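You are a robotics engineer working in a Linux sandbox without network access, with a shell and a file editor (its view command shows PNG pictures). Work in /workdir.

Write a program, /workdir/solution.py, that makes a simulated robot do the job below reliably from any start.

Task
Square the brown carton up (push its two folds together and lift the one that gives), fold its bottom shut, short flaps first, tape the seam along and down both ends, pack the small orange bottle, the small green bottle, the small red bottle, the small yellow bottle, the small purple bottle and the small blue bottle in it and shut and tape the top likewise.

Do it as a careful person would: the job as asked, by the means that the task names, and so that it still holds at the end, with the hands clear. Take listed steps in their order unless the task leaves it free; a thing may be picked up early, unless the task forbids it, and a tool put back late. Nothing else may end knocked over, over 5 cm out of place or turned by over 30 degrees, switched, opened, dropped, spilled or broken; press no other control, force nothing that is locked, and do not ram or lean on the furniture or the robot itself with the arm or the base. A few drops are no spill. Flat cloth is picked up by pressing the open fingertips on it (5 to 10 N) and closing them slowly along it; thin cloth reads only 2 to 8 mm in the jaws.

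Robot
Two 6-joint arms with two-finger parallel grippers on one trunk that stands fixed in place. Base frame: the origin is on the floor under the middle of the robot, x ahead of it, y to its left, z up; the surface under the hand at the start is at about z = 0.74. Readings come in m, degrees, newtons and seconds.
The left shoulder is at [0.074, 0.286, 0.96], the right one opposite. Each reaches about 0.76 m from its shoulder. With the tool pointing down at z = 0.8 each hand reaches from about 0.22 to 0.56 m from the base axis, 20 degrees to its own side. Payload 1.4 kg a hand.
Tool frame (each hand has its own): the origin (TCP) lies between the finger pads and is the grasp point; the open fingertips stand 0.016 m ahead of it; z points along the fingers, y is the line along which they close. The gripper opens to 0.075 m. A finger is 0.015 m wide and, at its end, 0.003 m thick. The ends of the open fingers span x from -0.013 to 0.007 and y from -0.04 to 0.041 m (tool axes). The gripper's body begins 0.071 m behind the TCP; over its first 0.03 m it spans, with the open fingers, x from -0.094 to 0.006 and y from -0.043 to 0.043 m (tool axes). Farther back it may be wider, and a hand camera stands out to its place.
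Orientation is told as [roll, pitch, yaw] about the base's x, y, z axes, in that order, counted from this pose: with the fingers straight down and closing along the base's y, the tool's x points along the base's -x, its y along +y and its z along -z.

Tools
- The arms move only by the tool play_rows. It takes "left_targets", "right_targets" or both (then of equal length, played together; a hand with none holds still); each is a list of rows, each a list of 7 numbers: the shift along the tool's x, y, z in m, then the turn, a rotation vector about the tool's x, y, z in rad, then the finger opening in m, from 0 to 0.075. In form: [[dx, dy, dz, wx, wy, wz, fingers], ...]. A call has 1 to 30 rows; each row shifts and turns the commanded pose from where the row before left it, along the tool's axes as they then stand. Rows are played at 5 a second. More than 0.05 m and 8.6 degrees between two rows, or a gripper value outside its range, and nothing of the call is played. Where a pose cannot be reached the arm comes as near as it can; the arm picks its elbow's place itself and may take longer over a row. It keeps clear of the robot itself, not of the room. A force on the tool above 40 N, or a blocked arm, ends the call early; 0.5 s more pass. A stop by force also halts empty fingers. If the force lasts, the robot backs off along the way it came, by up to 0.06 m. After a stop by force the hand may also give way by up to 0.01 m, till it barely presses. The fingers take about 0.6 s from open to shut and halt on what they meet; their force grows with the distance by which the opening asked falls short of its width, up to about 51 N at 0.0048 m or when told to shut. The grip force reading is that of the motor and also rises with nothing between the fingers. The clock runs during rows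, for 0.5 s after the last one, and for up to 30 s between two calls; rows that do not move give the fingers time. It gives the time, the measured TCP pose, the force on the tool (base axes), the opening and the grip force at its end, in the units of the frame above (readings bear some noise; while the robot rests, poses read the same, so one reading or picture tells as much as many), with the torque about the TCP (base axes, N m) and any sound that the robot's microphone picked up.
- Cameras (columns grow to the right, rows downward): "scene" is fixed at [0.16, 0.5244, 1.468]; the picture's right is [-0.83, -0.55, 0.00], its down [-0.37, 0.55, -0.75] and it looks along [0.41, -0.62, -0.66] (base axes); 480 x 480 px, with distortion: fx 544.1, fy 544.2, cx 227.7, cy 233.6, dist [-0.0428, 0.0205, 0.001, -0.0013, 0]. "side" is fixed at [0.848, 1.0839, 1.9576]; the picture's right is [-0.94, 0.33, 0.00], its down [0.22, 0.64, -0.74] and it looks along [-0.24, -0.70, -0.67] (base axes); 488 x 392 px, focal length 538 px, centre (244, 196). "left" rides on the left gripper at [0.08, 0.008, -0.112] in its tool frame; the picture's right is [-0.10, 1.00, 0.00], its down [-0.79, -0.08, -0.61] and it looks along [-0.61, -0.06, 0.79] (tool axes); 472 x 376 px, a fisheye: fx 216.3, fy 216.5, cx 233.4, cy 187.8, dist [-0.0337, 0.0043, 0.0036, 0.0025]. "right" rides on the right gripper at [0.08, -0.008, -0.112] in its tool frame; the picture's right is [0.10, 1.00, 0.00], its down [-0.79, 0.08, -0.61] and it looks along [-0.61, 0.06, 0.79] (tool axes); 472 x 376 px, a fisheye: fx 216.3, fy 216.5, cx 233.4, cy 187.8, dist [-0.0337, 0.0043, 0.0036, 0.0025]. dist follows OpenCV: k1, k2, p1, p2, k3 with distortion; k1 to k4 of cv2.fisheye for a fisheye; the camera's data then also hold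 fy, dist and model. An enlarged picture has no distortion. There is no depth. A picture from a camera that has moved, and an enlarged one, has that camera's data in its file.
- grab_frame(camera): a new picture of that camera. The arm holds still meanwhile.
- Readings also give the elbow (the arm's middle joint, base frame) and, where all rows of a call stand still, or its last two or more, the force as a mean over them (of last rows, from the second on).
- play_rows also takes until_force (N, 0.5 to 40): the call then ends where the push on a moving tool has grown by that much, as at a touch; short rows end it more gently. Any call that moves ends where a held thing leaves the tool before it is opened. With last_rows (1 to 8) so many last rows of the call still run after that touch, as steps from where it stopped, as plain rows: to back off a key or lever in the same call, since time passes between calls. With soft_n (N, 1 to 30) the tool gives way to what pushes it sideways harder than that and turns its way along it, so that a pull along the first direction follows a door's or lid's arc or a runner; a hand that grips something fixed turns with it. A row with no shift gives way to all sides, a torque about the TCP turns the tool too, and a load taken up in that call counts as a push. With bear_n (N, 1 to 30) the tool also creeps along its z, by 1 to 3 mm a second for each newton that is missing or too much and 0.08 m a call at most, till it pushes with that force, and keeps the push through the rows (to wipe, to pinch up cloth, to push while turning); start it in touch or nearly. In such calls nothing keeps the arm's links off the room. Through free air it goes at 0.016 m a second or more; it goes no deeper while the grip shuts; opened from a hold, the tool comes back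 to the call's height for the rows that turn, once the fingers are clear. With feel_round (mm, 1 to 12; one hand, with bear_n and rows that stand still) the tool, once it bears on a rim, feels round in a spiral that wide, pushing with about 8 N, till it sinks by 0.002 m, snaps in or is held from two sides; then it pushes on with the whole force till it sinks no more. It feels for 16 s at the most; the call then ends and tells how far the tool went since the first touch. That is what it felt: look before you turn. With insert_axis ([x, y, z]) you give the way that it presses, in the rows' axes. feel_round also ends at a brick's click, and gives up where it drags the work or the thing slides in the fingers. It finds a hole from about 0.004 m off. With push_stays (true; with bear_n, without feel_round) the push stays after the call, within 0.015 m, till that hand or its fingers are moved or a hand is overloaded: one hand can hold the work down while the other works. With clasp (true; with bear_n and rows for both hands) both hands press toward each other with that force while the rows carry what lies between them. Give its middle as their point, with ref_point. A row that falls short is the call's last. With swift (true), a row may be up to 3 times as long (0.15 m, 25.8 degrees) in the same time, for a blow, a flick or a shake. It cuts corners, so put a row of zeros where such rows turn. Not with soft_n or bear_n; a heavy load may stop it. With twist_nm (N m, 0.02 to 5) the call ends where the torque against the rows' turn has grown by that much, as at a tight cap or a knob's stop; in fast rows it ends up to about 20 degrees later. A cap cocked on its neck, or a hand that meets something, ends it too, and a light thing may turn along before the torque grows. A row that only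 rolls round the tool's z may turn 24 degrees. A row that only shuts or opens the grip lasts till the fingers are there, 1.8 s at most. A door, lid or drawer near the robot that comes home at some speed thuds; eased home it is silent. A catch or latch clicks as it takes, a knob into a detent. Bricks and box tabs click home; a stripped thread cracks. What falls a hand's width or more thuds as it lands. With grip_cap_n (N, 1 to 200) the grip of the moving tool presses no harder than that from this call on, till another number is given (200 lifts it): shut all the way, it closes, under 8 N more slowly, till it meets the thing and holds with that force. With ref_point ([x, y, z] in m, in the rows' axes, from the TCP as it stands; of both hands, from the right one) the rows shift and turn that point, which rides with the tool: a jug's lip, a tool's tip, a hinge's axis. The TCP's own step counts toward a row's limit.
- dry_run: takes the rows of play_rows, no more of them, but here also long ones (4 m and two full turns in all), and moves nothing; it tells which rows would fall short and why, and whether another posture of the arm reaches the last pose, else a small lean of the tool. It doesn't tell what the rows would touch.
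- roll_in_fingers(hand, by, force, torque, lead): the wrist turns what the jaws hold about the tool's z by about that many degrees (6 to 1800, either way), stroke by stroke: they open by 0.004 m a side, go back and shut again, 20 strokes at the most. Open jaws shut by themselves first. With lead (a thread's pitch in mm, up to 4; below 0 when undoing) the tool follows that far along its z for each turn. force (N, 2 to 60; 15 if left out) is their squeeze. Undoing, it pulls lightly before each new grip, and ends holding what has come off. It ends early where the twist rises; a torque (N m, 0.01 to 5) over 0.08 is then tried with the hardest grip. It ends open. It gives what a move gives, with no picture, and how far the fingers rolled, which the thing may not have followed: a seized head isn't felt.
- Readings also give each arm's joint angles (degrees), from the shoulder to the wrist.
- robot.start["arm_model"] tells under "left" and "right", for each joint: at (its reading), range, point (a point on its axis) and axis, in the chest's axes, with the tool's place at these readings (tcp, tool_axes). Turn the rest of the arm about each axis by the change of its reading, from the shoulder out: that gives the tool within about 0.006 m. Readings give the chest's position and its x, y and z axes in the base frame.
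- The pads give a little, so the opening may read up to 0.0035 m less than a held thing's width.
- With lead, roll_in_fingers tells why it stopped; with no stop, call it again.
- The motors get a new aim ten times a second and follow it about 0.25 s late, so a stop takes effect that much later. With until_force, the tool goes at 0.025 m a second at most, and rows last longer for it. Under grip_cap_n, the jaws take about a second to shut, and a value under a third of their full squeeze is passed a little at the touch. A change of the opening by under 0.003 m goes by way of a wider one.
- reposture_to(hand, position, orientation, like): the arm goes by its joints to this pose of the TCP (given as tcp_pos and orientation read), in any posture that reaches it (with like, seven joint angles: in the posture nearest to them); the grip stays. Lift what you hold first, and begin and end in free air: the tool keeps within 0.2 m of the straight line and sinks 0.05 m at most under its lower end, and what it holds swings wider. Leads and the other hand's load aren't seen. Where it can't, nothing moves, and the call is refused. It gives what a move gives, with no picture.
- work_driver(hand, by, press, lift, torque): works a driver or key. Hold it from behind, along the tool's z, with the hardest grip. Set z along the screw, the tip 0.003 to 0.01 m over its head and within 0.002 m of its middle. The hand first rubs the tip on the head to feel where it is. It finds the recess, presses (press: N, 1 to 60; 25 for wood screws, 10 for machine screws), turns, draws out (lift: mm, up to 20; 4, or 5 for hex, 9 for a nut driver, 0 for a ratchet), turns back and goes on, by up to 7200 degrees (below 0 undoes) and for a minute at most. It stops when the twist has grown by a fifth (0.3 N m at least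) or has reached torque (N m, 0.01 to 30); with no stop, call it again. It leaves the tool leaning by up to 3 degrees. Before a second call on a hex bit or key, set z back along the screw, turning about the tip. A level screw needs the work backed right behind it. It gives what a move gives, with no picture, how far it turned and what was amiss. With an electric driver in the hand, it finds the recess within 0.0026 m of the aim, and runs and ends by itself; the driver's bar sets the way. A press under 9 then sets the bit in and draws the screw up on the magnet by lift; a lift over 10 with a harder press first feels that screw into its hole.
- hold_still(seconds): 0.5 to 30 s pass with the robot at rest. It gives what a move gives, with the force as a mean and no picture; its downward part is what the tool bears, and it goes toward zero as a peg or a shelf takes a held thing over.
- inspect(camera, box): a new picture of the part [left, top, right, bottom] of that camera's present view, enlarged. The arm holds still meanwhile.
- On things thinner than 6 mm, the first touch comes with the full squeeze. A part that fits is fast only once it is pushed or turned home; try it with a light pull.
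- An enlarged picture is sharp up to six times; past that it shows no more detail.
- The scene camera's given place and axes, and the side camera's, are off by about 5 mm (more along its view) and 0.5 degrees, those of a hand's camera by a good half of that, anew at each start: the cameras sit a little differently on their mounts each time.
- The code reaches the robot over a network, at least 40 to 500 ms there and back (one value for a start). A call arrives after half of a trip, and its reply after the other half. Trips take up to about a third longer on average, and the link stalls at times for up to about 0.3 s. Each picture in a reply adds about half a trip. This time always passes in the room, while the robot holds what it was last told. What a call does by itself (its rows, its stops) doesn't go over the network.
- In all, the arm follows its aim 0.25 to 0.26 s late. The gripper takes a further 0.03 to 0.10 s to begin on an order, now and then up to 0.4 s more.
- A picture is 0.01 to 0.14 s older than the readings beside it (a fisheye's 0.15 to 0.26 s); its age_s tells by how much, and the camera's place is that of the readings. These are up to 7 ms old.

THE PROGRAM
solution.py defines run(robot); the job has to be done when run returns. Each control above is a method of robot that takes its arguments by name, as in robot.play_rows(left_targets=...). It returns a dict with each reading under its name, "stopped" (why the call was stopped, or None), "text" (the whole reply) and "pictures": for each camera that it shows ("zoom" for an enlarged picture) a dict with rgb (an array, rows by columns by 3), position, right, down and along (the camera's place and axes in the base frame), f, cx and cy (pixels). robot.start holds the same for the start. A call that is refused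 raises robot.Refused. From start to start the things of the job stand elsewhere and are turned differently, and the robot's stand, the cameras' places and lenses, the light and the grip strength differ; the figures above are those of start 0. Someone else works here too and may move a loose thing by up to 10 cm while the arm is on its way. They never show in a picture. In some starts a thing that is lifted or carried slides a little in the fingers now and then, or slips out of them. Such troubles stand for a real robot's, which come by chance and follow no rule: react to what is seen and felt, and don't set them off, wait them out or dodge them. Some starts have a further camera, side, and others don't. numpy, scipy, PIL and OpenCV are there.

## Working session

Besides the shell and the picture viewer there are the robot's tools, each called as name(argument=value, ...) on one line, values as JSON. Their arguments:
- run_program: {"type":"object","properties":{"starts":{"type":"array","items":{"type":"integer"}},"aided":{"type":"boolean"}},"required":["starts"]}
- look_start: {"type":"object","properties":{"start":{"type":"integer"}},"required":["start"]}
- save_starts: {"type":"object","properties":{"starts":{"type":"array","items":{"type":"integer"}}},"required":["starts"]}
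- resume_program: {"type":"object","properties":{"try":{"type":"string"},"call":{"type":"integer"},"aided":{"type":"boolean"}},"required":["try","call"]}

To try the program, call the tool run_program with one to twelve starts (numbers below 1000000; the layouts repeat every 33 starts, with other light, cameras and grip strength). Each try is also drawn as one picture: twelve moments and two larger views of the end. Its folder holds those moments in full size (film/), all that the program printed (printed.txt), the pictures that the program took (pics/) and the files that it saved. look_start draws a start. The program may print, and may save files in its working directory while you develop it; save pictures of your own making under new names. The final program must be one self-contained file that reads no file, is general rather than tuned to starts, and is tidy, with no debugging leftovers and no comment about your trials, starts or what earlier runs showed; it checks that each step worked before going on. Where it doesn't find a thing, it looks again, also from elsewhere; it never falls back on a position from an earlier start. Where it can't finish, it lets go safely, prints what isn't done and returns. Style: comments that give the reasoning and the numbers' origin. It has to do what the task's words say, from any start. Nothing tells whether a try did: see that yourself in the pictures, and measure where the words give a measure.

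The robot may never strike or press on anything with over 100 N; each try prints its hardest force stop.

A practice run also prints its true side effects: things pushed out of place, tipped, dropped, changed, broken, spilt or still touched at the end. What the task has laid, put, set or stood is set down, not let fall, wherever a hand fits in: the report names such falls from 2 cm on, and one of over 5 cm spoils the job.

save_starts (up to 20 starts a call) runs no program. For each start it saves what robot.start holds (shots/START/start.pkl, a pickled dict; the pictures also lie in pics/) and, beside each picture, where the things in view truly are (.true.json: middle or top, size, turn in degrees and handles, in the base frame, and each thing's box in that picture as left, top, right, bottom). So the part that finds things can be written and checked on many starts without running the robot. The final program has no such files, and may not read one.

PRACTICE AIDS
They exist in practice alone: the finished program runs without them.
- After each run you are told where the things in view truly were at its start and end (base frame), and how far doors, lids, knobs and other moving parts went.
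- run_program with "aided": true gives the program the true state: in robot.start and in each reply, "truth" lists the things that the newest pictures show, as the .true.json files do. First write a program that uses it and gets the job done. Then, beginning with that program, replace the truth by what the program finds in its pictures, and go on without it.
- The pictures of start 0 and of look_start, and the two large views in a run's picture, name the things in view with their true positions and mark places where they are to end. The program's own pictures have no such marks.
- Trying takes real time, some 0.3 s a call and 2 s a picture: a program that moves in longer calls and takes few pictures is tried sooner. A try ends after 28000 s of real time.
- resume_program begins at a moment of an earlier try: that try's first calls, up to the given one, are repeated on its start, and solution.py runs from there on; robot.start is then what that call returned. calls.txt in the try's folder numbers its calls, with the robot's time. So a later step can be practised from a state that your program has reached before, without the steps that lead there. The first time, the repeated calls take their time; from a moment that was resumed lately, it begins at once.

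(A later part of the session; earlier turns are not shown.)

```bash
cd /workdir; cat src/job1.py
```

```text
def check(ok, otherwise):
    if not ok:
        raise Trouble(otherwise)


def reach(hand, p):
    return np.hypot(p[0] - 0.06, p[1] - 0.3 * SIDE[hand])


def aimed(hand, p, lean, turn=0.0):
    return at(p, reaching(hand, p, lean, turn))


def backed(T, by):
    return T @ pose(-by * Z)


def rests(eye):
    """At rest the left arm hides as little of the carton as it can from the scene camera at eye, and the right hand overlooks the bottles."""
    sight = np.linspace(eye, apply(pose(vec(0.43, 0.01, 0), rot(Z, 25)), grid(np.linspace(-0.12, 0.12, 7), (-0.08, 0, 0.08), (0.76, 0.86, 0.92))), 120)

    def hidden(T):
        centres, radii = body("left", T, OPEN)
        return (np.linalg.norm(sight[:, :, None] - centres, axis=3) < 0.85 * radii).any((0, 2)).mean()

    left = {r + a / 1000: aimed("left", vec(0.06 + r * cosd(a), 0.3 + r * sind(a), 0.98), 15)
            for r, a in ((0.27, 68), (0.27, 77), (0.27, 85), (0.27, 100), (0.27, 115), (0.44, 85))}
    return {"left": left[min(left, key=lambda way: way + hidden(left[way]))], "right": aimed("right", vec(0.29, -0.38, 0.98), 12, 25)}


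def rest(A, *hands):
    for hand in hands:
        A.travel(hand, A.rests[hand], OPEN)


def peer(A, hand, p, normal):
    """Brings a hand's camera to where it sees p ahead of its fingers, from 0.22 m and from the side that normal points to."""
    free, chance, best = A.freedom(hand, OPEN), np.random.default_rng(0), (-9, ik(hand, A.goal[hand]))
    for _ in range(2500):
        q = best[1] + chance.normal(size=6) * chance.choice((2, 6, 20))
        T = fk(hand, q)
        d = apply(T, EYE) - p
        x, y, z = -unit(d) @ T[:3, :3]
        merit = min(unit(d) @ normal, 0.65) + 3 * min(0.15 - abs(x + 0.17), 0.55 - abs(y), z, 0) - 2 * abs(np.linalg.norm(d) - 0.22)
        if merit > best[0] and T[2, 3] > TABLE + 0.14 and free(T).min() > 0.035:
            best = merit, q
    A.travel(hand, fk(hand, best[1]), OPEN)


def overlook(A, S, hand, y, lean=20, ahead=0.0):
    """Holds the hand's camera over the table. It looks 37 degrees ahead of the fingers, so only an upright hand sees the near edge."""
    T, free = at(vec(min(S.edge + 0.08, 0.4) + 0.002 * lean + ahead, y, 0.94), tool(lean, 0, 100 * (y - 0.3 * SIDE[hand]))), A.freedom(hand, OPEN)
    places = [shifted(T, d) for d in grid((0, -ahead / 2, -ahead), SIDE[hand] * vec(0, 0.06, 0.12), (0, 0.04, 0.08))]
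    A.travel(hand, max(places, key=lambda T: min(free(T).min(), 0.02)), OPEN)


def lookouts(A, S, hand, ys):
    """Yields the cameras to look with: the scene camera and the hand's, again and again from other places."""
    yield from (hand, "scene")
    for place in [*zip(ys, (3, 30, 30, 3)), *S.chance.uniform((min(ys), 5, 0.04), (max(ys), 25, 0.16), (4, 3))]:
        overlook(A, S, hand, *place)
        yield from (hand, "scene")


def flat(S):
    """Where the lying carton is while it is flat: on the table under the middle of its lower long wall, x toward the farther fold."""
    crease = apply(S.rim @ inv(lying(S.angles[0], 0)), vec(LONG, 0, CARD))
    return at(level(crease) + TABLE * Z, axes(Z, y=-S.rim[:3, 2]), LONG * X)


def lying(square, tipped):
    """The rim of the carton's bottom end, seen from flat(), when the carton is tipped about the crease between its two lower walls."""
    return pose(vec(LONG, -HIGH / 2, CARD), rot(Y, tipped) @ rot(X, 90)) @ pose(vec(WIDE * cosd(square) - LONG, WIDE * sind(square), 0))


def lies_open(S):
    """Whether the carton lies on a wall with both its ends open."""
    return S.rim[2, 2] < 0.5 and S.angles[5] < 45


def lies_flat(S):
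    return lies_open(S) and S.angles[0] < 25


def slotted(S, cam, x):
    """How plainly a picture shows dark slots between the flat carton's upper flaps, at x."""
    P = grid(x + np.linspace(-0.01, 0.01, 21), np.outer((-1, 1), np.linspace(0.07, 0.108, 8)).ravel(), 0.009)
    light, card = (sample(cam[k], project(cam, apply(flat(S), P)).reshape(21, -1, 2)) for k in ("light", "card"))
    shown = card.mean(0) > 0.6
    across = light @ shown / (shown.sum() + 2)
    return np.median(across) - across.min()


def find_flat(A, S):
    for hand, y in (("right", -0.15), ("left", 0.15), ("right", -0.05)):
        overlook(A, S, hand, y)
        # The flat carton's layers gape by 2 degrees.
        S.rim, S.angles = pose(TABLE * Z, rot(Z, -90)) @ lying(2, 0), np.r_[2, np.zeros(8)]
        # The outline is nearly the same a quarter turn on, and quite the same half a turn on. The slots lie 0.11 m from one fold only.
        for name in (hand, "scene"):
            S.find(S.view(name))
            S.maybe += [(turned(S.rim, apply(flat(S), WIDE * X), Z, a), S.angles) for a in (0, 90)]
        with contextlib.suppress(Trouble):
            if sum(slotted(S, cam, 0.082) - slotted(S, cam, 0.028) for cam in S.look("scene", hand, shift=2, angles=np.zeros(5)).values()) > 0:
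                S.rim = turned(S.rim, apply(flat(S), WIDE * X), Z, 180)
            return
        rest(A, hand)
    raise Trouble("the carton is not to be seen")


def find_gun(A, S):
    for name in lookouts(A, S, "left", (0.3, 0.4, 0.15, 0.1)):
        S.gun = gun_in(S.view(name))
        if S.gun is not None:
            return
    raise Trouble("the tape gun is not to be seen")


def spot_bottles(S, cam):
    """Notes the bottles that a picture shows standing on the table. Away from its known place, a bottle's colour has to be plain."""
    others = gun_solids(S.gun) + ([] if lies_flat(S) else S.solids())
    found = [(cap, size, shares) for cap, size, shares in bottles_in(cam) if S.edge - 0.06 < cap[0] < S.edge + 0.45 and
             (cam.get("model") != "fisheye" or np.linalg.norm(cap - cam["position"]) < 0.42) and room((cap[None] - 0.09 * Z, 0), others) > 0.008]
    score = np.zeros((len(found), len(HUES)))
    for i, (cap, size, shares) in enumerate(found):
        for k, colour in enumerate(HUES):
            if colour in S.bottles:
                way = np.linalg.norm(cap - S.bottles[colour])
                score[i, k] = 1 + shares[k] if way < 0.035 else shares[k] * (1 - 2 * abs(size - 1)) * (way < 0.13) - 0.5
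            elif colour not in S.packed and colour not in S.fallen:
                score[i, k] = shares[k] * (1 - 2 * abs(size - 1))
    seen = {list(HUES)[k]: found[i][:2] for i, k in zip(*linear_sum_assignment(score.clip(0), maximize=True)) if score[i, k] > 0.1}
    S.bottles.update({colour: level(cap) + CAP_LEVEL * Z for colour, (cap, _) in seen.items()})
    spotted(S, "right" if cam.get("model") == "fisheye" else "scene", cam, seen)  # DBG
    return {colour: cap for colour, (cap, _) in seen.items()}


def spot_fallen(S, cams, colour, low, high, least=0.17):
    """In plain view a bottle scores 0.45 with its label up, else over 0.6; of several views, it may be hidden in most."""
    others = [[bottle_solid(cap)] for cap in S.bottles.values()] + ([] if lies_flat(S) else [S.solids()])
    score, M = lying_in(cams, colour, low, high, others)
    if score > least:
        S.fallen[colour] = M


def find_bottles(A, S):
    """Finds every bottle that is not yet packed, and stands up those that have fallen."""
    def missing():
        return [colour for colour in HUES if colour not in {**S.bottles, **S.fallen, **S.packed}]

    rest(A, "left")
    for again in range(12):
        cams = []
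        for name in lookouts(A, S, "right", (-0.33, -0.28, -0.1, -0.12)):
            cams.append(S.view(name))
            spot_bottles(S, cams[-1])
            if not missing():
                break
        # A bottle that stands with its cap half hidden looks much like one that lies, so those are looked for last.
        for colour in missing():
            spot_fallen(S, cams[::2] + cams[1::6], colour, (S.edge - 0.03, -0.6, -180), (S.edge + 0.45, 0.12, 180))
        check(not missing(), "the %s bottle is not to be seen" % " and the ".join(missing()))
        if not S.fallen:
            if again:
                rest(A, "right")
            return
        raise_bottle(A, S, min(S.fallen, key=lambda colour: reach("right", S.fallen[colour][:3, 3])), max(0.5 - 0.08 * again, 0.25))
    raise Trouble("a fallen bottle does not come up")


def survey(A, S):
    """Finds the table's edge, the flat carton, the tape gun and the six bottles."""
    A.rests = rests(np.asarray(S.picture("scene")["position"]))
    for hand in HANDS:
        # These two pictures only serve to find the camera's place on the hand.
        S.picture(hand)
        rest(A, hand)
        S.picture(hand)
    S.edge = table_edge(S.view("scene"))
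    find_flat(A, S)
    overlook(A, S, "left", 0.27)
    S.edge = table_edge(S.look(*CAMERAS, angles=np.zeros(5))["scene"]) if not MOCK else S.edge
    find_gun(A, S)
    print("   gun", (S.gun[:3, 3] - TRUTH["blue tape gun"]["centre"]).round(3), round(yaw_of(S.gun) - TRUTH["blue tape gun"]["yaw"])) if "blue tape gun" in TRUTH else 0  # DBG
    # The gun lies at the left end of the job's part of the table, which is over 0.9 m wide.
    S.wall, S.site = min(S.wall, S.gun[1, 3] - 0.8), squaring_site(S)
    find_bottles(A, S)


def work_place(S):
    """The rim's level pose while the carton stands: well on the table, and where both wrists keep 15 degrees from their limits."""
    return blend(pose(vec(0.415, 0.02, 0), rot(Z, -155)), pose(vec(0.47, -0.014, 0), rot(Z, -158)), ramp(S.edge, 0.32, 0.4))


def pressing(hand, p):
    """A fingertip on p, as upright as the reach allows."""
    return aimed(hand, p, np.interp(reach(hand, p), (0.42, 0.62), (10, 35)))


# Points all over the flat carton, seen from its middle.
SHEET = grid(np.linspace(-1, 1, 8) * (LONG + WIDE), np.linspace(-1, 1, 7) * (HIGH / 2 + FLAP), 0.01)


def at_fold(hand, p, lean, back=8):
    """A fingertip at p, in the axes of flat(). The wrist leans away from the carton and back to the robot; the fingers close across the fold."""
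    return at(p, rot(Y, -SIDE[hand] * lean) @ rot(X, back) @ axes(-Z, x=-Y))


def last_lean(M):
    """The joints' margin as the left hand ends squaring a carton whose middle was at M, and how far its wrist has to lean back for that."""
    margins = {back: margin("left", M @ at_fold("left", vec(0.15, 0, 0.115), 15, back)) for back in (24, 30, 36)}
    return max(margins.values()), max(margins, key=lambda back: min(margins[back], 12))


def elbow_room(S, M):
    """The room for squaring a carton whose middle is at M: from the gun, from the table's edge, and in the joints, at 1 mm for a degree."""
    sheet, stop = apply(M, SHEET), M @ at_fold("right", vec(0.155, 0, 0.045), 35)
    swept = [(sheet, 0)] + [body("left", M @ at_fold("left", p, lean)) for p, lean in ((vec(-0.15, 0, 0.002), 25), (vec(-0.12, 0, 0.04), 40))]
    joints = min(last_lean(M)[0], margin("right", stop))
    return min(*(room(balls, gun_solids(S.gun)) for balls in swept), sheet[:, 0].min() - S.edge + 0.045, joints / 1000)


def squaring_site(S):
    """Where the flat carton's middle is to lie: with its bottom flaps toward the robot, and as far from the bottles as the gun allows."""
    def merit(M):
        least = min(elbow_room(S, M), elbow_room(S, shifted(M, vec(0.01, 0.01, 0))), 0.012)
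        return 30 * least + M[1, 3] - 0.1 * abs(M[0, 3] - 0.44) - 0.0005 * abs(yaw_of(M) + 84)

    places = grid(np.maximum(S.edge + np.arange(0.11, 0.2, 0.02), 0.38), np.arange(-0.08, 0.125, 0.01), (-94, -84, -74, -66))
    return max((pose(vec(x, y, TABLE), rot(Z, yaw)) for x, y, yaw in places), key=merit)


def drags(S):
    """The ways on which the flat carton's middle is dragged to its site, 50 degrees at a time."""
    start, beside = flat(S) @ pose(WIDE * X), S.gun[1, 3] - 0.085
    end, turn = S.site[:3, 3], wrap(yaw_of(S.site) - yaw_of(start))
    if not lies_flat(S) or abs(turn) < 12 and np.abs(end - start[:3, 3]).max() < 0.025 and elbow_room(S, start) > min(elbow_room(S, S.site), 0.012) - 0.007:
        return []
    way, count = [], 1 + int(abs(turn) / 50)
    for s in np.linspace(0, 1, 12 * count + 1):
        M = pose(start[:3, 3] + s * (end - start[:3, 3]), rot(Z, yaw_of(start) + s * turn))
        # Its corners swing out as it turns, and have to pass the gun.
        way.append(shifted(M, -np.clip(apply(M, SHEET)[:, 1].max() - beside, 0, 0.2 * min(s, 1 - s)) * Y))
    return [way[12 * k:12 * k + 13] for k in range(count)]


def dragging(hand, way):
    spot = way[len(way) // 2][1, :3] * SIDE[hand] * 0.085 + 0.01 * Z
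    return [pressing(hand, apply(M, spot)) for M in way]


def lay_ready(A, S):
    """Drags the flat carton under two fingertips to where both hands can work on it."""
    for _ in range(6):
        if not drags(S):
            return
        for hand in HANDS:
            A.travel(hand, shifted(dragging(hand, drags(S)[0])[0], 0.05 * Z), 0)
        S.look(*HANDS, angles=np.zeros(5))
        for way in drags(S)[:1]:
            poses = {hand: dragging(hand, way) for hand in HANDS}
            A.both(*(shifted(poses[hand][0], 0.02 * Z) for hand in HANDS), speed=0.08)
            A.both(*(poses[hand][0] for hand in HANDS), (-5 * Z, -5 * Z), speed=0.015)
            # The pads grip the card twice as well as the card grips the table, which holds back with half the push.
            A.play({hand: [(b, 0, 2.5 * unit(apply(b, TIP) - apply(a, TIP) + 1e-6) - 5 * Z) for a, b in zip(p, p[1:])] for hand, p in poses.items()})
            state(A, "dragged")  # DBG
            A.ease_off(*HANDS)
            A.both(*(shifted(A.goal[hand], 0.06 * Z) for hand in HANDS), speed=0.08)
            S.rim = way[-1] @ inv(way[0]) @ S.rim
            S.look(*CAMERAS, shift=2.5, turn=12, angles=np.zeros(5))
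    raise Trouble("the flat carton does not come along")


# The point of the tool that goes to the middle of a bottle's cap: the fingertips then reach just past the cap.
CAP_GRIP = vec(0, 0, 0.009)


def cap_grip(A, cap, leans):
    """The roomiest grip on a cap, as straight from the shoulder as may be. leans tells for each lean how much room counts."""
    free = A.freedom("right", 0.06)
    grips = [(at(cap, reaching("right", cap, lean, turn), CAP_GRIP), most) for lean, most in leans.items() for turn in (0, 20, -20, 45, -45)]
    rooms = [min(most, *((free(U) * vec(1, 1, 1, 0.3)).min() for U in (T, hover(T), shifted(T, 0.02 * Z)))) for T, most in grips]
    return grips[np.argmax(rooms)][0]


def hover(T):
    return shifted(backed(T, 0.05), 0.015 * Z)


def grip_bottle(A, S, colour, foot, T):
    """Grips the bottle at the pose foot with the tool at T, and lifts it. Returns the tool's pose as seen from the foot, or None after a miss."""
    A.move("right", [hover(T), backed(T, 0.035)], speed=0.08)
    A.settle("right")
    A.move("right", T, speed=0.05)
    A.settle("right", 0.003)
    hold = inv(foot) @ A.read("right")
    if 0.024 < A.fingers("right", 0) < 0.045 or MOCK:
        state(A, "gripped " + colour, ["right"])  # DBG
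        # The closing fingers have drawn the bottle to their middle.
        hold = hold @ pose(apply(inv(hold), hold[2, 3] * Z)[1] * Y)
        S.taken["right"] = colour, foot[:3, 3], T
< truncated lines 304-386 >
...alg.norm(level(cap - foot)) - wide for cap in S.bottles.values()))
        rooms = [(free(shifted(P @ hold, 0.025 * Z)) * vec(1, 1, 1, 0.5)).min() for hold in holds] if least > -0.008 else [least - 1]
        return min(least, *rooms) - 0.02 * np.linalg.norm(foot - origin)

    feet = grid(S.edge + np.arange(0.05, 0.33, 0.015), np.arange(S.wall + 0.08, 0, 0.015), TABLE)
    best = max((pose(p, rot(Z, bearing("right", p) + turn - atan2d(*holds[0][1::-1, 2]))) for p in feet for turn in turns), key=merit)
    print("   spot", origin.round(3), best[:3, 3].round(3), round(merit(best), 3), ik("right", best @ holds[0]).round())  # DBG
    check(merit(best) > -0.05, "there is no free place for the bottle")
    return best


def make_room(A, S):
    """Stands those bottles aside that are in the way. Those that stand too far off are fetched once the carton stands and leaves more room."""
    swept, farthest, early = busy(S), 0.8 if lies_open(S) else 0.565, S.angles[1:].max() < 45 and not S.failures
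    for _ in range(9):
        amiss = [colour for colour, cap in S.bottles.items() if spare(swept, cap, farthest) < (0.02 if early and colour not in S.moved else 0.004)]
        if not amiss:
            return
        colour = min(amiss, key=lambda c: reach("right", S.bottles[c]))
        hold = take_bottle(A, S, colour, dict.fromkeys((20, 30, 40, 50, 60), 0.02))
        P = free_spot(A, S, [hold], (0, 30, -30), 0.055, farthest)
        stand_bottle(A, S, colour, P[:3, 3], P @ hold)
        S.moved.append(colour)
        if colour not in S.bottles:
            find_bottles(A, S)
    raise Trouble("there is no room for the bottles")


def body_grip(lean, flip, aside=0):
    """The tool's pose on a lying bottle's body, with the wrist leaning toward the cap. Leaning aside adds reach, till a finger meets the table."""
    return at(vec(-0.008, 0, ROUND + abs(aside) / 7000), rot(X, aside) @ rot(Y, lean) @ rot(Z, flip) @ DOWN, 0.005 * Z)


def raise_bottle(A, S, colour, least):
    """Stands a fallen bottle up. That takes a grip from the cap's side; where the arm does not get there, it first lays the bottle better."""
    guess, free = S.fallen.pop(colour), A.freedom("right", 0.06)

    def over(T):
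        return shifted(backed(T, 0.06), 0.08 * Z)

    def merit(grip):
        T = guess @ body_grip(*grip)
        return min(0.012, *((free(U) * vec(1, 1, 1, 0.5)).min() for U in (shifted(T, 0.005 * Z), hover(T), over(T)))) + 0.007 * (grip[0] > 30)

    lean, flip, aside = best = max(grid((45, 36, 56, 15, -5, -20, -35, -50), (0, 180), (0, 14, -14, 26, -26)), key=merit)
    print("   raise", colour, best, round(merit(best), 3), ik("right", guess @ body_grip(*best)).round())  # DBG
    grip, S.fallen[colour], near = body_grip(lean, flip, aside), guess, np.r_[guess[:2, 3], yaw_of(guess)]
    check(merit(best) > -0.025, "the hand does not get to the fallen %s bottle" % colour)
    A.travel("right", over(guess @ grip), 0.06 if aside else 0.07)
    del S.fallen[colour]
    cam = S.view("right")
    if colour not in spot_bottles(S, cam):
        spot_fallen(S, [cam, cam, S.view("scene")], colour, near - (0.04, 0.04, 35), near + (0.04, 0.04, 35), least)
    if colour not in S.fallen or (gap(S.fallen[colour], guess) > vec(0.025, 15)).any():
        return
    M, turns = S.fallen.pop(colour), (0, 40, -40, 70, -70, 95, -95)
    laid = None if lean > 30 else free_spot(A, S, [grip, body_grip(45, 180), over(body_grip(45, 180))], turns, 0.09) @ grip
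    hold = grip_bottle(A, S, colour, M @ pose(vec(-TALL / 2, 0, ROUND), rot(Y, 90)), M @ grip)
    if hold is None:
        return
    if laid is None:
        P = free_spot(A, S, [hold], turns, 0.07)
        stand_bottle(A, S, colour, P[:3, 3], P @ hold)
    else:
        A.travel("right", shifted(laid, 0.025 * Z))
        set_bottle(A, laid, 0.06)
        A.move("right", hover(A.goal["right"]), speed=0.05)
        S.fallen[colour] = laid @ inv(grip)


class Squaring:
    """Pushes the lying carton's two folds together and lifts the left one, which is the one that gives.

    The right fingertip stands on the table as a stop for the right fold. The left one takes its fold round the lower crease,
    so the carton comes to lie on a short wall. The angle a tells how far round that fold is.
    """

    def __init__(self, S):
        self.S, self.A, self.first, self.frame, self.slid = S, S.arms, S.angles[0], flat(S), NONE
        self.back, self.given = last_lean(self.frame @ pose(WIDE * X))[1], self.first > 10
        # A carton that is half open already lies on its short wall, and is pushed by the wall on top.
        self.start, self.inset = (self.first, 0.02) if S.rim[2, 0] < -0.5 else (0.0, 0.0)
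        # The push has a lever of only 2 mm, and loses it unless it meets each fold between its two layers, 3.5 and 7.3 mm over the table.
        # So each hand leans with its outer finger on the table, and the opening sets the height of the inner one. Each new try varies that.
        self.openings = [(0.0028, 0.007), (0.0035, 0.008), (0.0025, 0.0065), (0.004, 0.007)][S.failures % 4]

    def left(self, a, off=0.002, lean=1.0):
        p = vec(LONG - 2 * LONG * cosd(a), 0, 2 * LONG * sind(a) + off)
        p += vec(self.inset, 0, CARD) if self.inset else self.slid * ramp(a, self.first + 30, 0)
        return at_fold("left", p, lean * np.interp(a, (0, 10, 30, 60, 90, 135), (25, 28, 49, 30, 20, 15)), np.interp(a, (40, 135), (8, self.back)))

    def right(self, a):
        # A right fold that stands off the table has to slide down the finger first, so that leans less till then.
        lean = 35 if self.start else 35 - 17 * ramp(self.first, 5, 12) * ramp(a, self.first + 25, self.first + 5)
        return at_fold("right", vec(LONG + 2 * WIDE + 0.003, 0, 0.004), lean + 6 * ramp(a, 60, 90))

    def beside(self, up, out):
        poses = self.left(self.start, lean=bool(self.start)), self.right(self.start)
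        return [flat(self.S) @ shifted(T, vec(-SIDE[hand] * out, 0, up)) for hand, T in zip(HANDS, poses)]

    def push(self, a):
        """The flat carton gives at about 20 N, and after that it takes 0.5 N m. Up to square, the push points at the right fold."""
        size = np.interp(a, (0, 10, 22, 32, 40, 52, 90, 110, 135), (13, 17, 23, 16 if self.given else 28, 14, 12, 11, 7, 6.4))
        slope = max(np.interp(a, (0, 6, 32, 60, 82, 110, 135), (15, 3, 17, 41, 68, 80, 99)), 48 if self.start else 0)
        return min(size, np.interp(self.first, (4, 20), (28, 12))) * self.frame[:3, :3] @ vec(cosd(slope), 0, -sind(slope))

    def play(self, angles, shares=1.0, hands=HANDS):
        A, S, pushes = self.A, self.S, [share * self.push(a) for a, share in np.broadcast(angles, shares)]
        paths = {"left": [(self.frame @ self.left(a), self.openings[0], push) for a, push in zip(angles, pushes)],
                 "right": [(self.frame @ self.right(a), self.openings[1], -0.8 * level(push) - (4.5 + 0.28 * np.linalg.norm(push)) * Z)
                           for a, push in zip(angles, pushes)]}
        S.rim, S.angles[0] = self.frame @ lying(max(angles[-1], self.first), angles[-1]), max(angles[-1], self.first)
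        A.play({hand: paths[hand] for hand in hands}, 18.5)
        state(A, "a%d th=%.1f span %.0f" % (angles[-1], skew(), 1000 * self.span()))  # DBG
        # A fingertip that has slipped off runs ahead of its place by 3 to 6 mm for each newton of its push.
        check(-A.miss("left") @ unit(pushes[-1]) < 0.01 + 0.0012 * np.linalg.norm(pushes[-1]), "the left fingertip has slipped off its fold")
        along = self.frame[:3, 1]
        A.trim["left"] = np.clip((A.trim["left"] + 0.5 * A.miss("left")) @ along, -0.02, 0.02) * along

    def span(self):
        return np.linalg.norm(self.A.tip("left") - self.A.tip("right"))

    def lift(self, begin, end, count, hands=HANDS):
        if end > self.start:
            self.play(np.linspace(max(begin, self.start), end, count + 1)[1:], hands=hands)

    def come(self):
        A, S = self.A, self.S
        for hand, T, opening in zip(HANDS, self.beside(0.04 + 0.001 * (self.first - self.start), 0.018), self.openings):
            A.travel(hand, T, opening)
        S.look(*CAMERAS, angles=np.zeros(5))
        check(gap(flat(S), self.frame)[0] < 0.02, "the carton has been moved")
        A.both(*self.beside(0.013, 0.011), speed=0.06)
        for hand in HANDS:
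            A.settle(hand, 0.003)
        A.both(*self.beside(0, 0.011), (-2 * Z, -6 * Z), speed=0.012)
        state(A, "down th=%.1f" % skew())  # DBG
        self.frame = flat(S) @ pose(0.011 * X)
        S.maybe = [(self.frame @ lying(a, a * (a > 46)), np.r_[a, np.zeros(8)]) for a in (2, 14, 26, 38, 52, 64, 76, 90)]

    def close_in(self):
        """Slides the carton up to the stop, slowly, for it is stiff. The finger is upright for that: leaning, it would jam or ride over the fold."""
        A, inward = self.A, self.frame[:3, 0]
        A.move("left", shifted(A.goal["left"], (0.029 + 0.0008 * self.first) * inward), push=4 * inward - 3 * Z, speed=0.01)
        state(A, "slid th=%.1f span %.0f" % (skew(), 1000 * self.span()))  # DBG
        self.slid = apply(inv(self.frame), A.tip("left") + 0.002 * Z) - apply(self.left(0), TIP)
        A.move("left", self.frame @ self.left(0), push=2.5 * inward - 2.5 * Z, spin=15)
        state(A, "leant th=%.1f span %.0f" % (skew(), 1000 * self.span()))  # DBG
        self.play(np.zeros(8), np.linspace(0.3, 1, 8))

    def open(self):
        """Lifts the fold till the carton is square. If it has given, its folds are 0.005 m closer together by 22 degrees, and 0.026 m by 52."""
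        span = self.span()
        for part in ((0, 12, 8), (12, 22, 6), (22, 27, 4), (27, 32, 4), (32, 52, 10)):
            self.lift(*part)
            self.given |= self.span() < span - 0.0065
        if self.first < 10 and self.span() > span - 0.013 and not MOCK:
            self.play(np.linspace(50, 0, 20), 0.4)
            raise Trouble("the carton's folds have not given")
        self.lift(52, 90, 13)

    def step_on(self):
        """The left fingertip sits in its fold's notch, which closes past 110 degrees. So it steps onto the top wall, while the right one holds that."""
        def holding(inset, off):
            return self.frame @ at_fold("right", vec(x + inset, 0, 2 * LONG + off), 38)

        A, (x, _, z) = self.A, apply(inv(self.frame), self.A.tip("left"))
        A.move("right", [holding(0.15, 0.028), holding(0.075, 0.028), holding(0.075, 0.014)], speed=0.12)
        A.move("right", holding(0.075, 0.002), push=-3 * Z, speed=0.02)
        A.both(None, None, (0.3 * A.push["left"], 1.2 * self.frame[:3, 0] - 9 * Z))
        A.ease_off("left")
        state(A, "held th=%.1f" % skew())  # DBG
        x, _, z = apply(inv(self.frame), A.tip("left"))
        self.start, self.inset = atan2d(z, LONG - x), 0.014
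        A.move("left", [shifted(A.goal["left"], 0.015 * Z), self.frame @ self.left(self.start, 0.014)], speed=0.03)
        A.settle("left", 0.003)
        A.move("left", self.frame @ self.left(self.start), push=-3 * Z, speed=0.02)
        state(A, "stepped th=%.1f" % skew())  # DBG
        A.both(None, None, (self.push(self.start), -2 * Z))
        self.make_way()
        state(A, "alone th=%.1f" % skew())  # DBG

    def make_way(self):
        self.A.ease_off("right")
        self.A.move("right", shifted(self.A.goal["right"], 0.025 * self.frame[:3, 0] + 0.06 * Z))

    def overbend(self):
        """Held 45 degrees past square for 20 s, the folds spring back to square."""
        A, outward = self.A, self.frame[:3, 0]
        rest(A, "right")
        for part in ((90, 112, 6), (112, 135, 8)):
            self.lift(*part, ["left"])
        A.robot.hold_still(seconds=20)
        A.play({"left": [(self.frame @ self.left(131 - 45 * s, 0.002 + 0.008 * s ** 3), A.grip["left"],
                          (4 * s * s - 4) * rot(self.frame[:3, 1], 20 - 20 * s) @ Z) for s in np.linspace(0, 1, 14)]})
        state(A, "back th=%.1f" % skew())  # DBG
        self.S.rim, self.S.angles[0] = self.frame @ lying(90, 90), 90
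        A.ease_off("left")
        A.move("left", shifted(A.goal["left"], 0.04 * Z - 0.04 * outward), speed=0.06)

    def run(self):
        self.come()
        if not self.start:
            self.close_in()
        self.open()
        self.make_way()
        if not self.inset:
            self.step_on()
        self.overbend()


def true_up(A, S):
    """Draws a standing tube that has folded up a little square again, by its two long flaps."""
    def grip(hand, rim, square, splay=0.0):
        crease = rim @ pose(-SIDE[hand] * WIDE * vec(cosd(square), sind(square), 0), rot(X, SIDE[hand] * splay))
        return crease @ at(vec(0.047, -SIDE[hand] * CARD / 2, 0.03), rot(X, 6 * SIDE[hand]) @ rot(Y, 37) @ axes(-Z, x=X))

    def draw(squares, shares, force):
        # Meanwhile the carton hangs 5 mm over the table, and the flaps are splayed so that the hands pass each other.
        A.play({hand: [(grip(hand, shifted(rim, 0.005 * s * Z), a, 13 * s), 0, -SIDE[hand] * force * s * rim[:3, :3] @ vec(-sind(a), cosd(a), 0))
                       for a, s in zip(squares, shares.clip(max=1))] for hand in HANDS})
        state(A, "drawn th=%.1f" % skew())  # DBG

    pinch(A, S, "right", lambda: grip("right", S.rim, S.angles[0]), 0.04)
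    S.rim = shifted(work_place(S), S.rim[2, 3] * Z)
    A.move("right", grip("right", S.rim, S.angles[0]), speed=0.05, spin=20)
    pinch(A, S, "left", lambda: grip("left", S.rim, S.angles[0]), 0.04)
    rim, first, S.angles[0] = S.rim, S.angles[0], 90
    draw(np.linspace(first, 135, 18), np.linspace(0.2, 3, 18), 5)
    A.robot.hold_still(seconds=20)
    draw(np.linspace(130, 90, 10), np.linspace(3, 0.5, 10), 0)
    A.both(*(grip(hand, rim, 90) for hand in HANDS), (-Z, -Z), speed=0.03)
    for hand in HANDS:
        A.fingers(hand, 0.04)
    A.both(*(backed(A.goal[hand], 0.06) for hand in HANDS))
    S.look(*CAMERAS)


def square_up(A, S):
    """Opens the flat carton into a square tube, and stands that up with its bottom end on top."""
    if lies_open(S) and S.angles[0] < 84:
        S.site = squaring_site(S) if S.failures else S.site
        make_room(A, S)
        lay_ready(A, S)
        mark(A, "1ready")  # DBG
        Squaring(S).run()
        S.look(*CAMERAS, angles=(4, 0, 0, 0, 0))
        state(A, "rest th=%.1f" % skew(), [])  # DBG
        check(S.angles[0] > 84, "the carton has sprung back")
    if lies_open(S):
        mark(A, "1open")  # DBG
        clasp(A, S, 0.05, 90, 3.5)
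        state(A, "stood th=%.1f est %.1f" % (skew(), S.angles[0]), [])  # DBG
    check(not lies_open(S), "the carton has not stood up")
    # Each degree out of square puts a short flap's edge 1 mm aside as it goes in.
    if abs(S.angles[0] - 90) > 4 or MOCK:
        mark(A, "1skew")  # DBG
        true_up(A, S)
    state(A, "square th=%.1f" % skew(), [])  # DBG
    check(abs(S.angles[0] - 90) < 6, "the carton has not stayed square")
```

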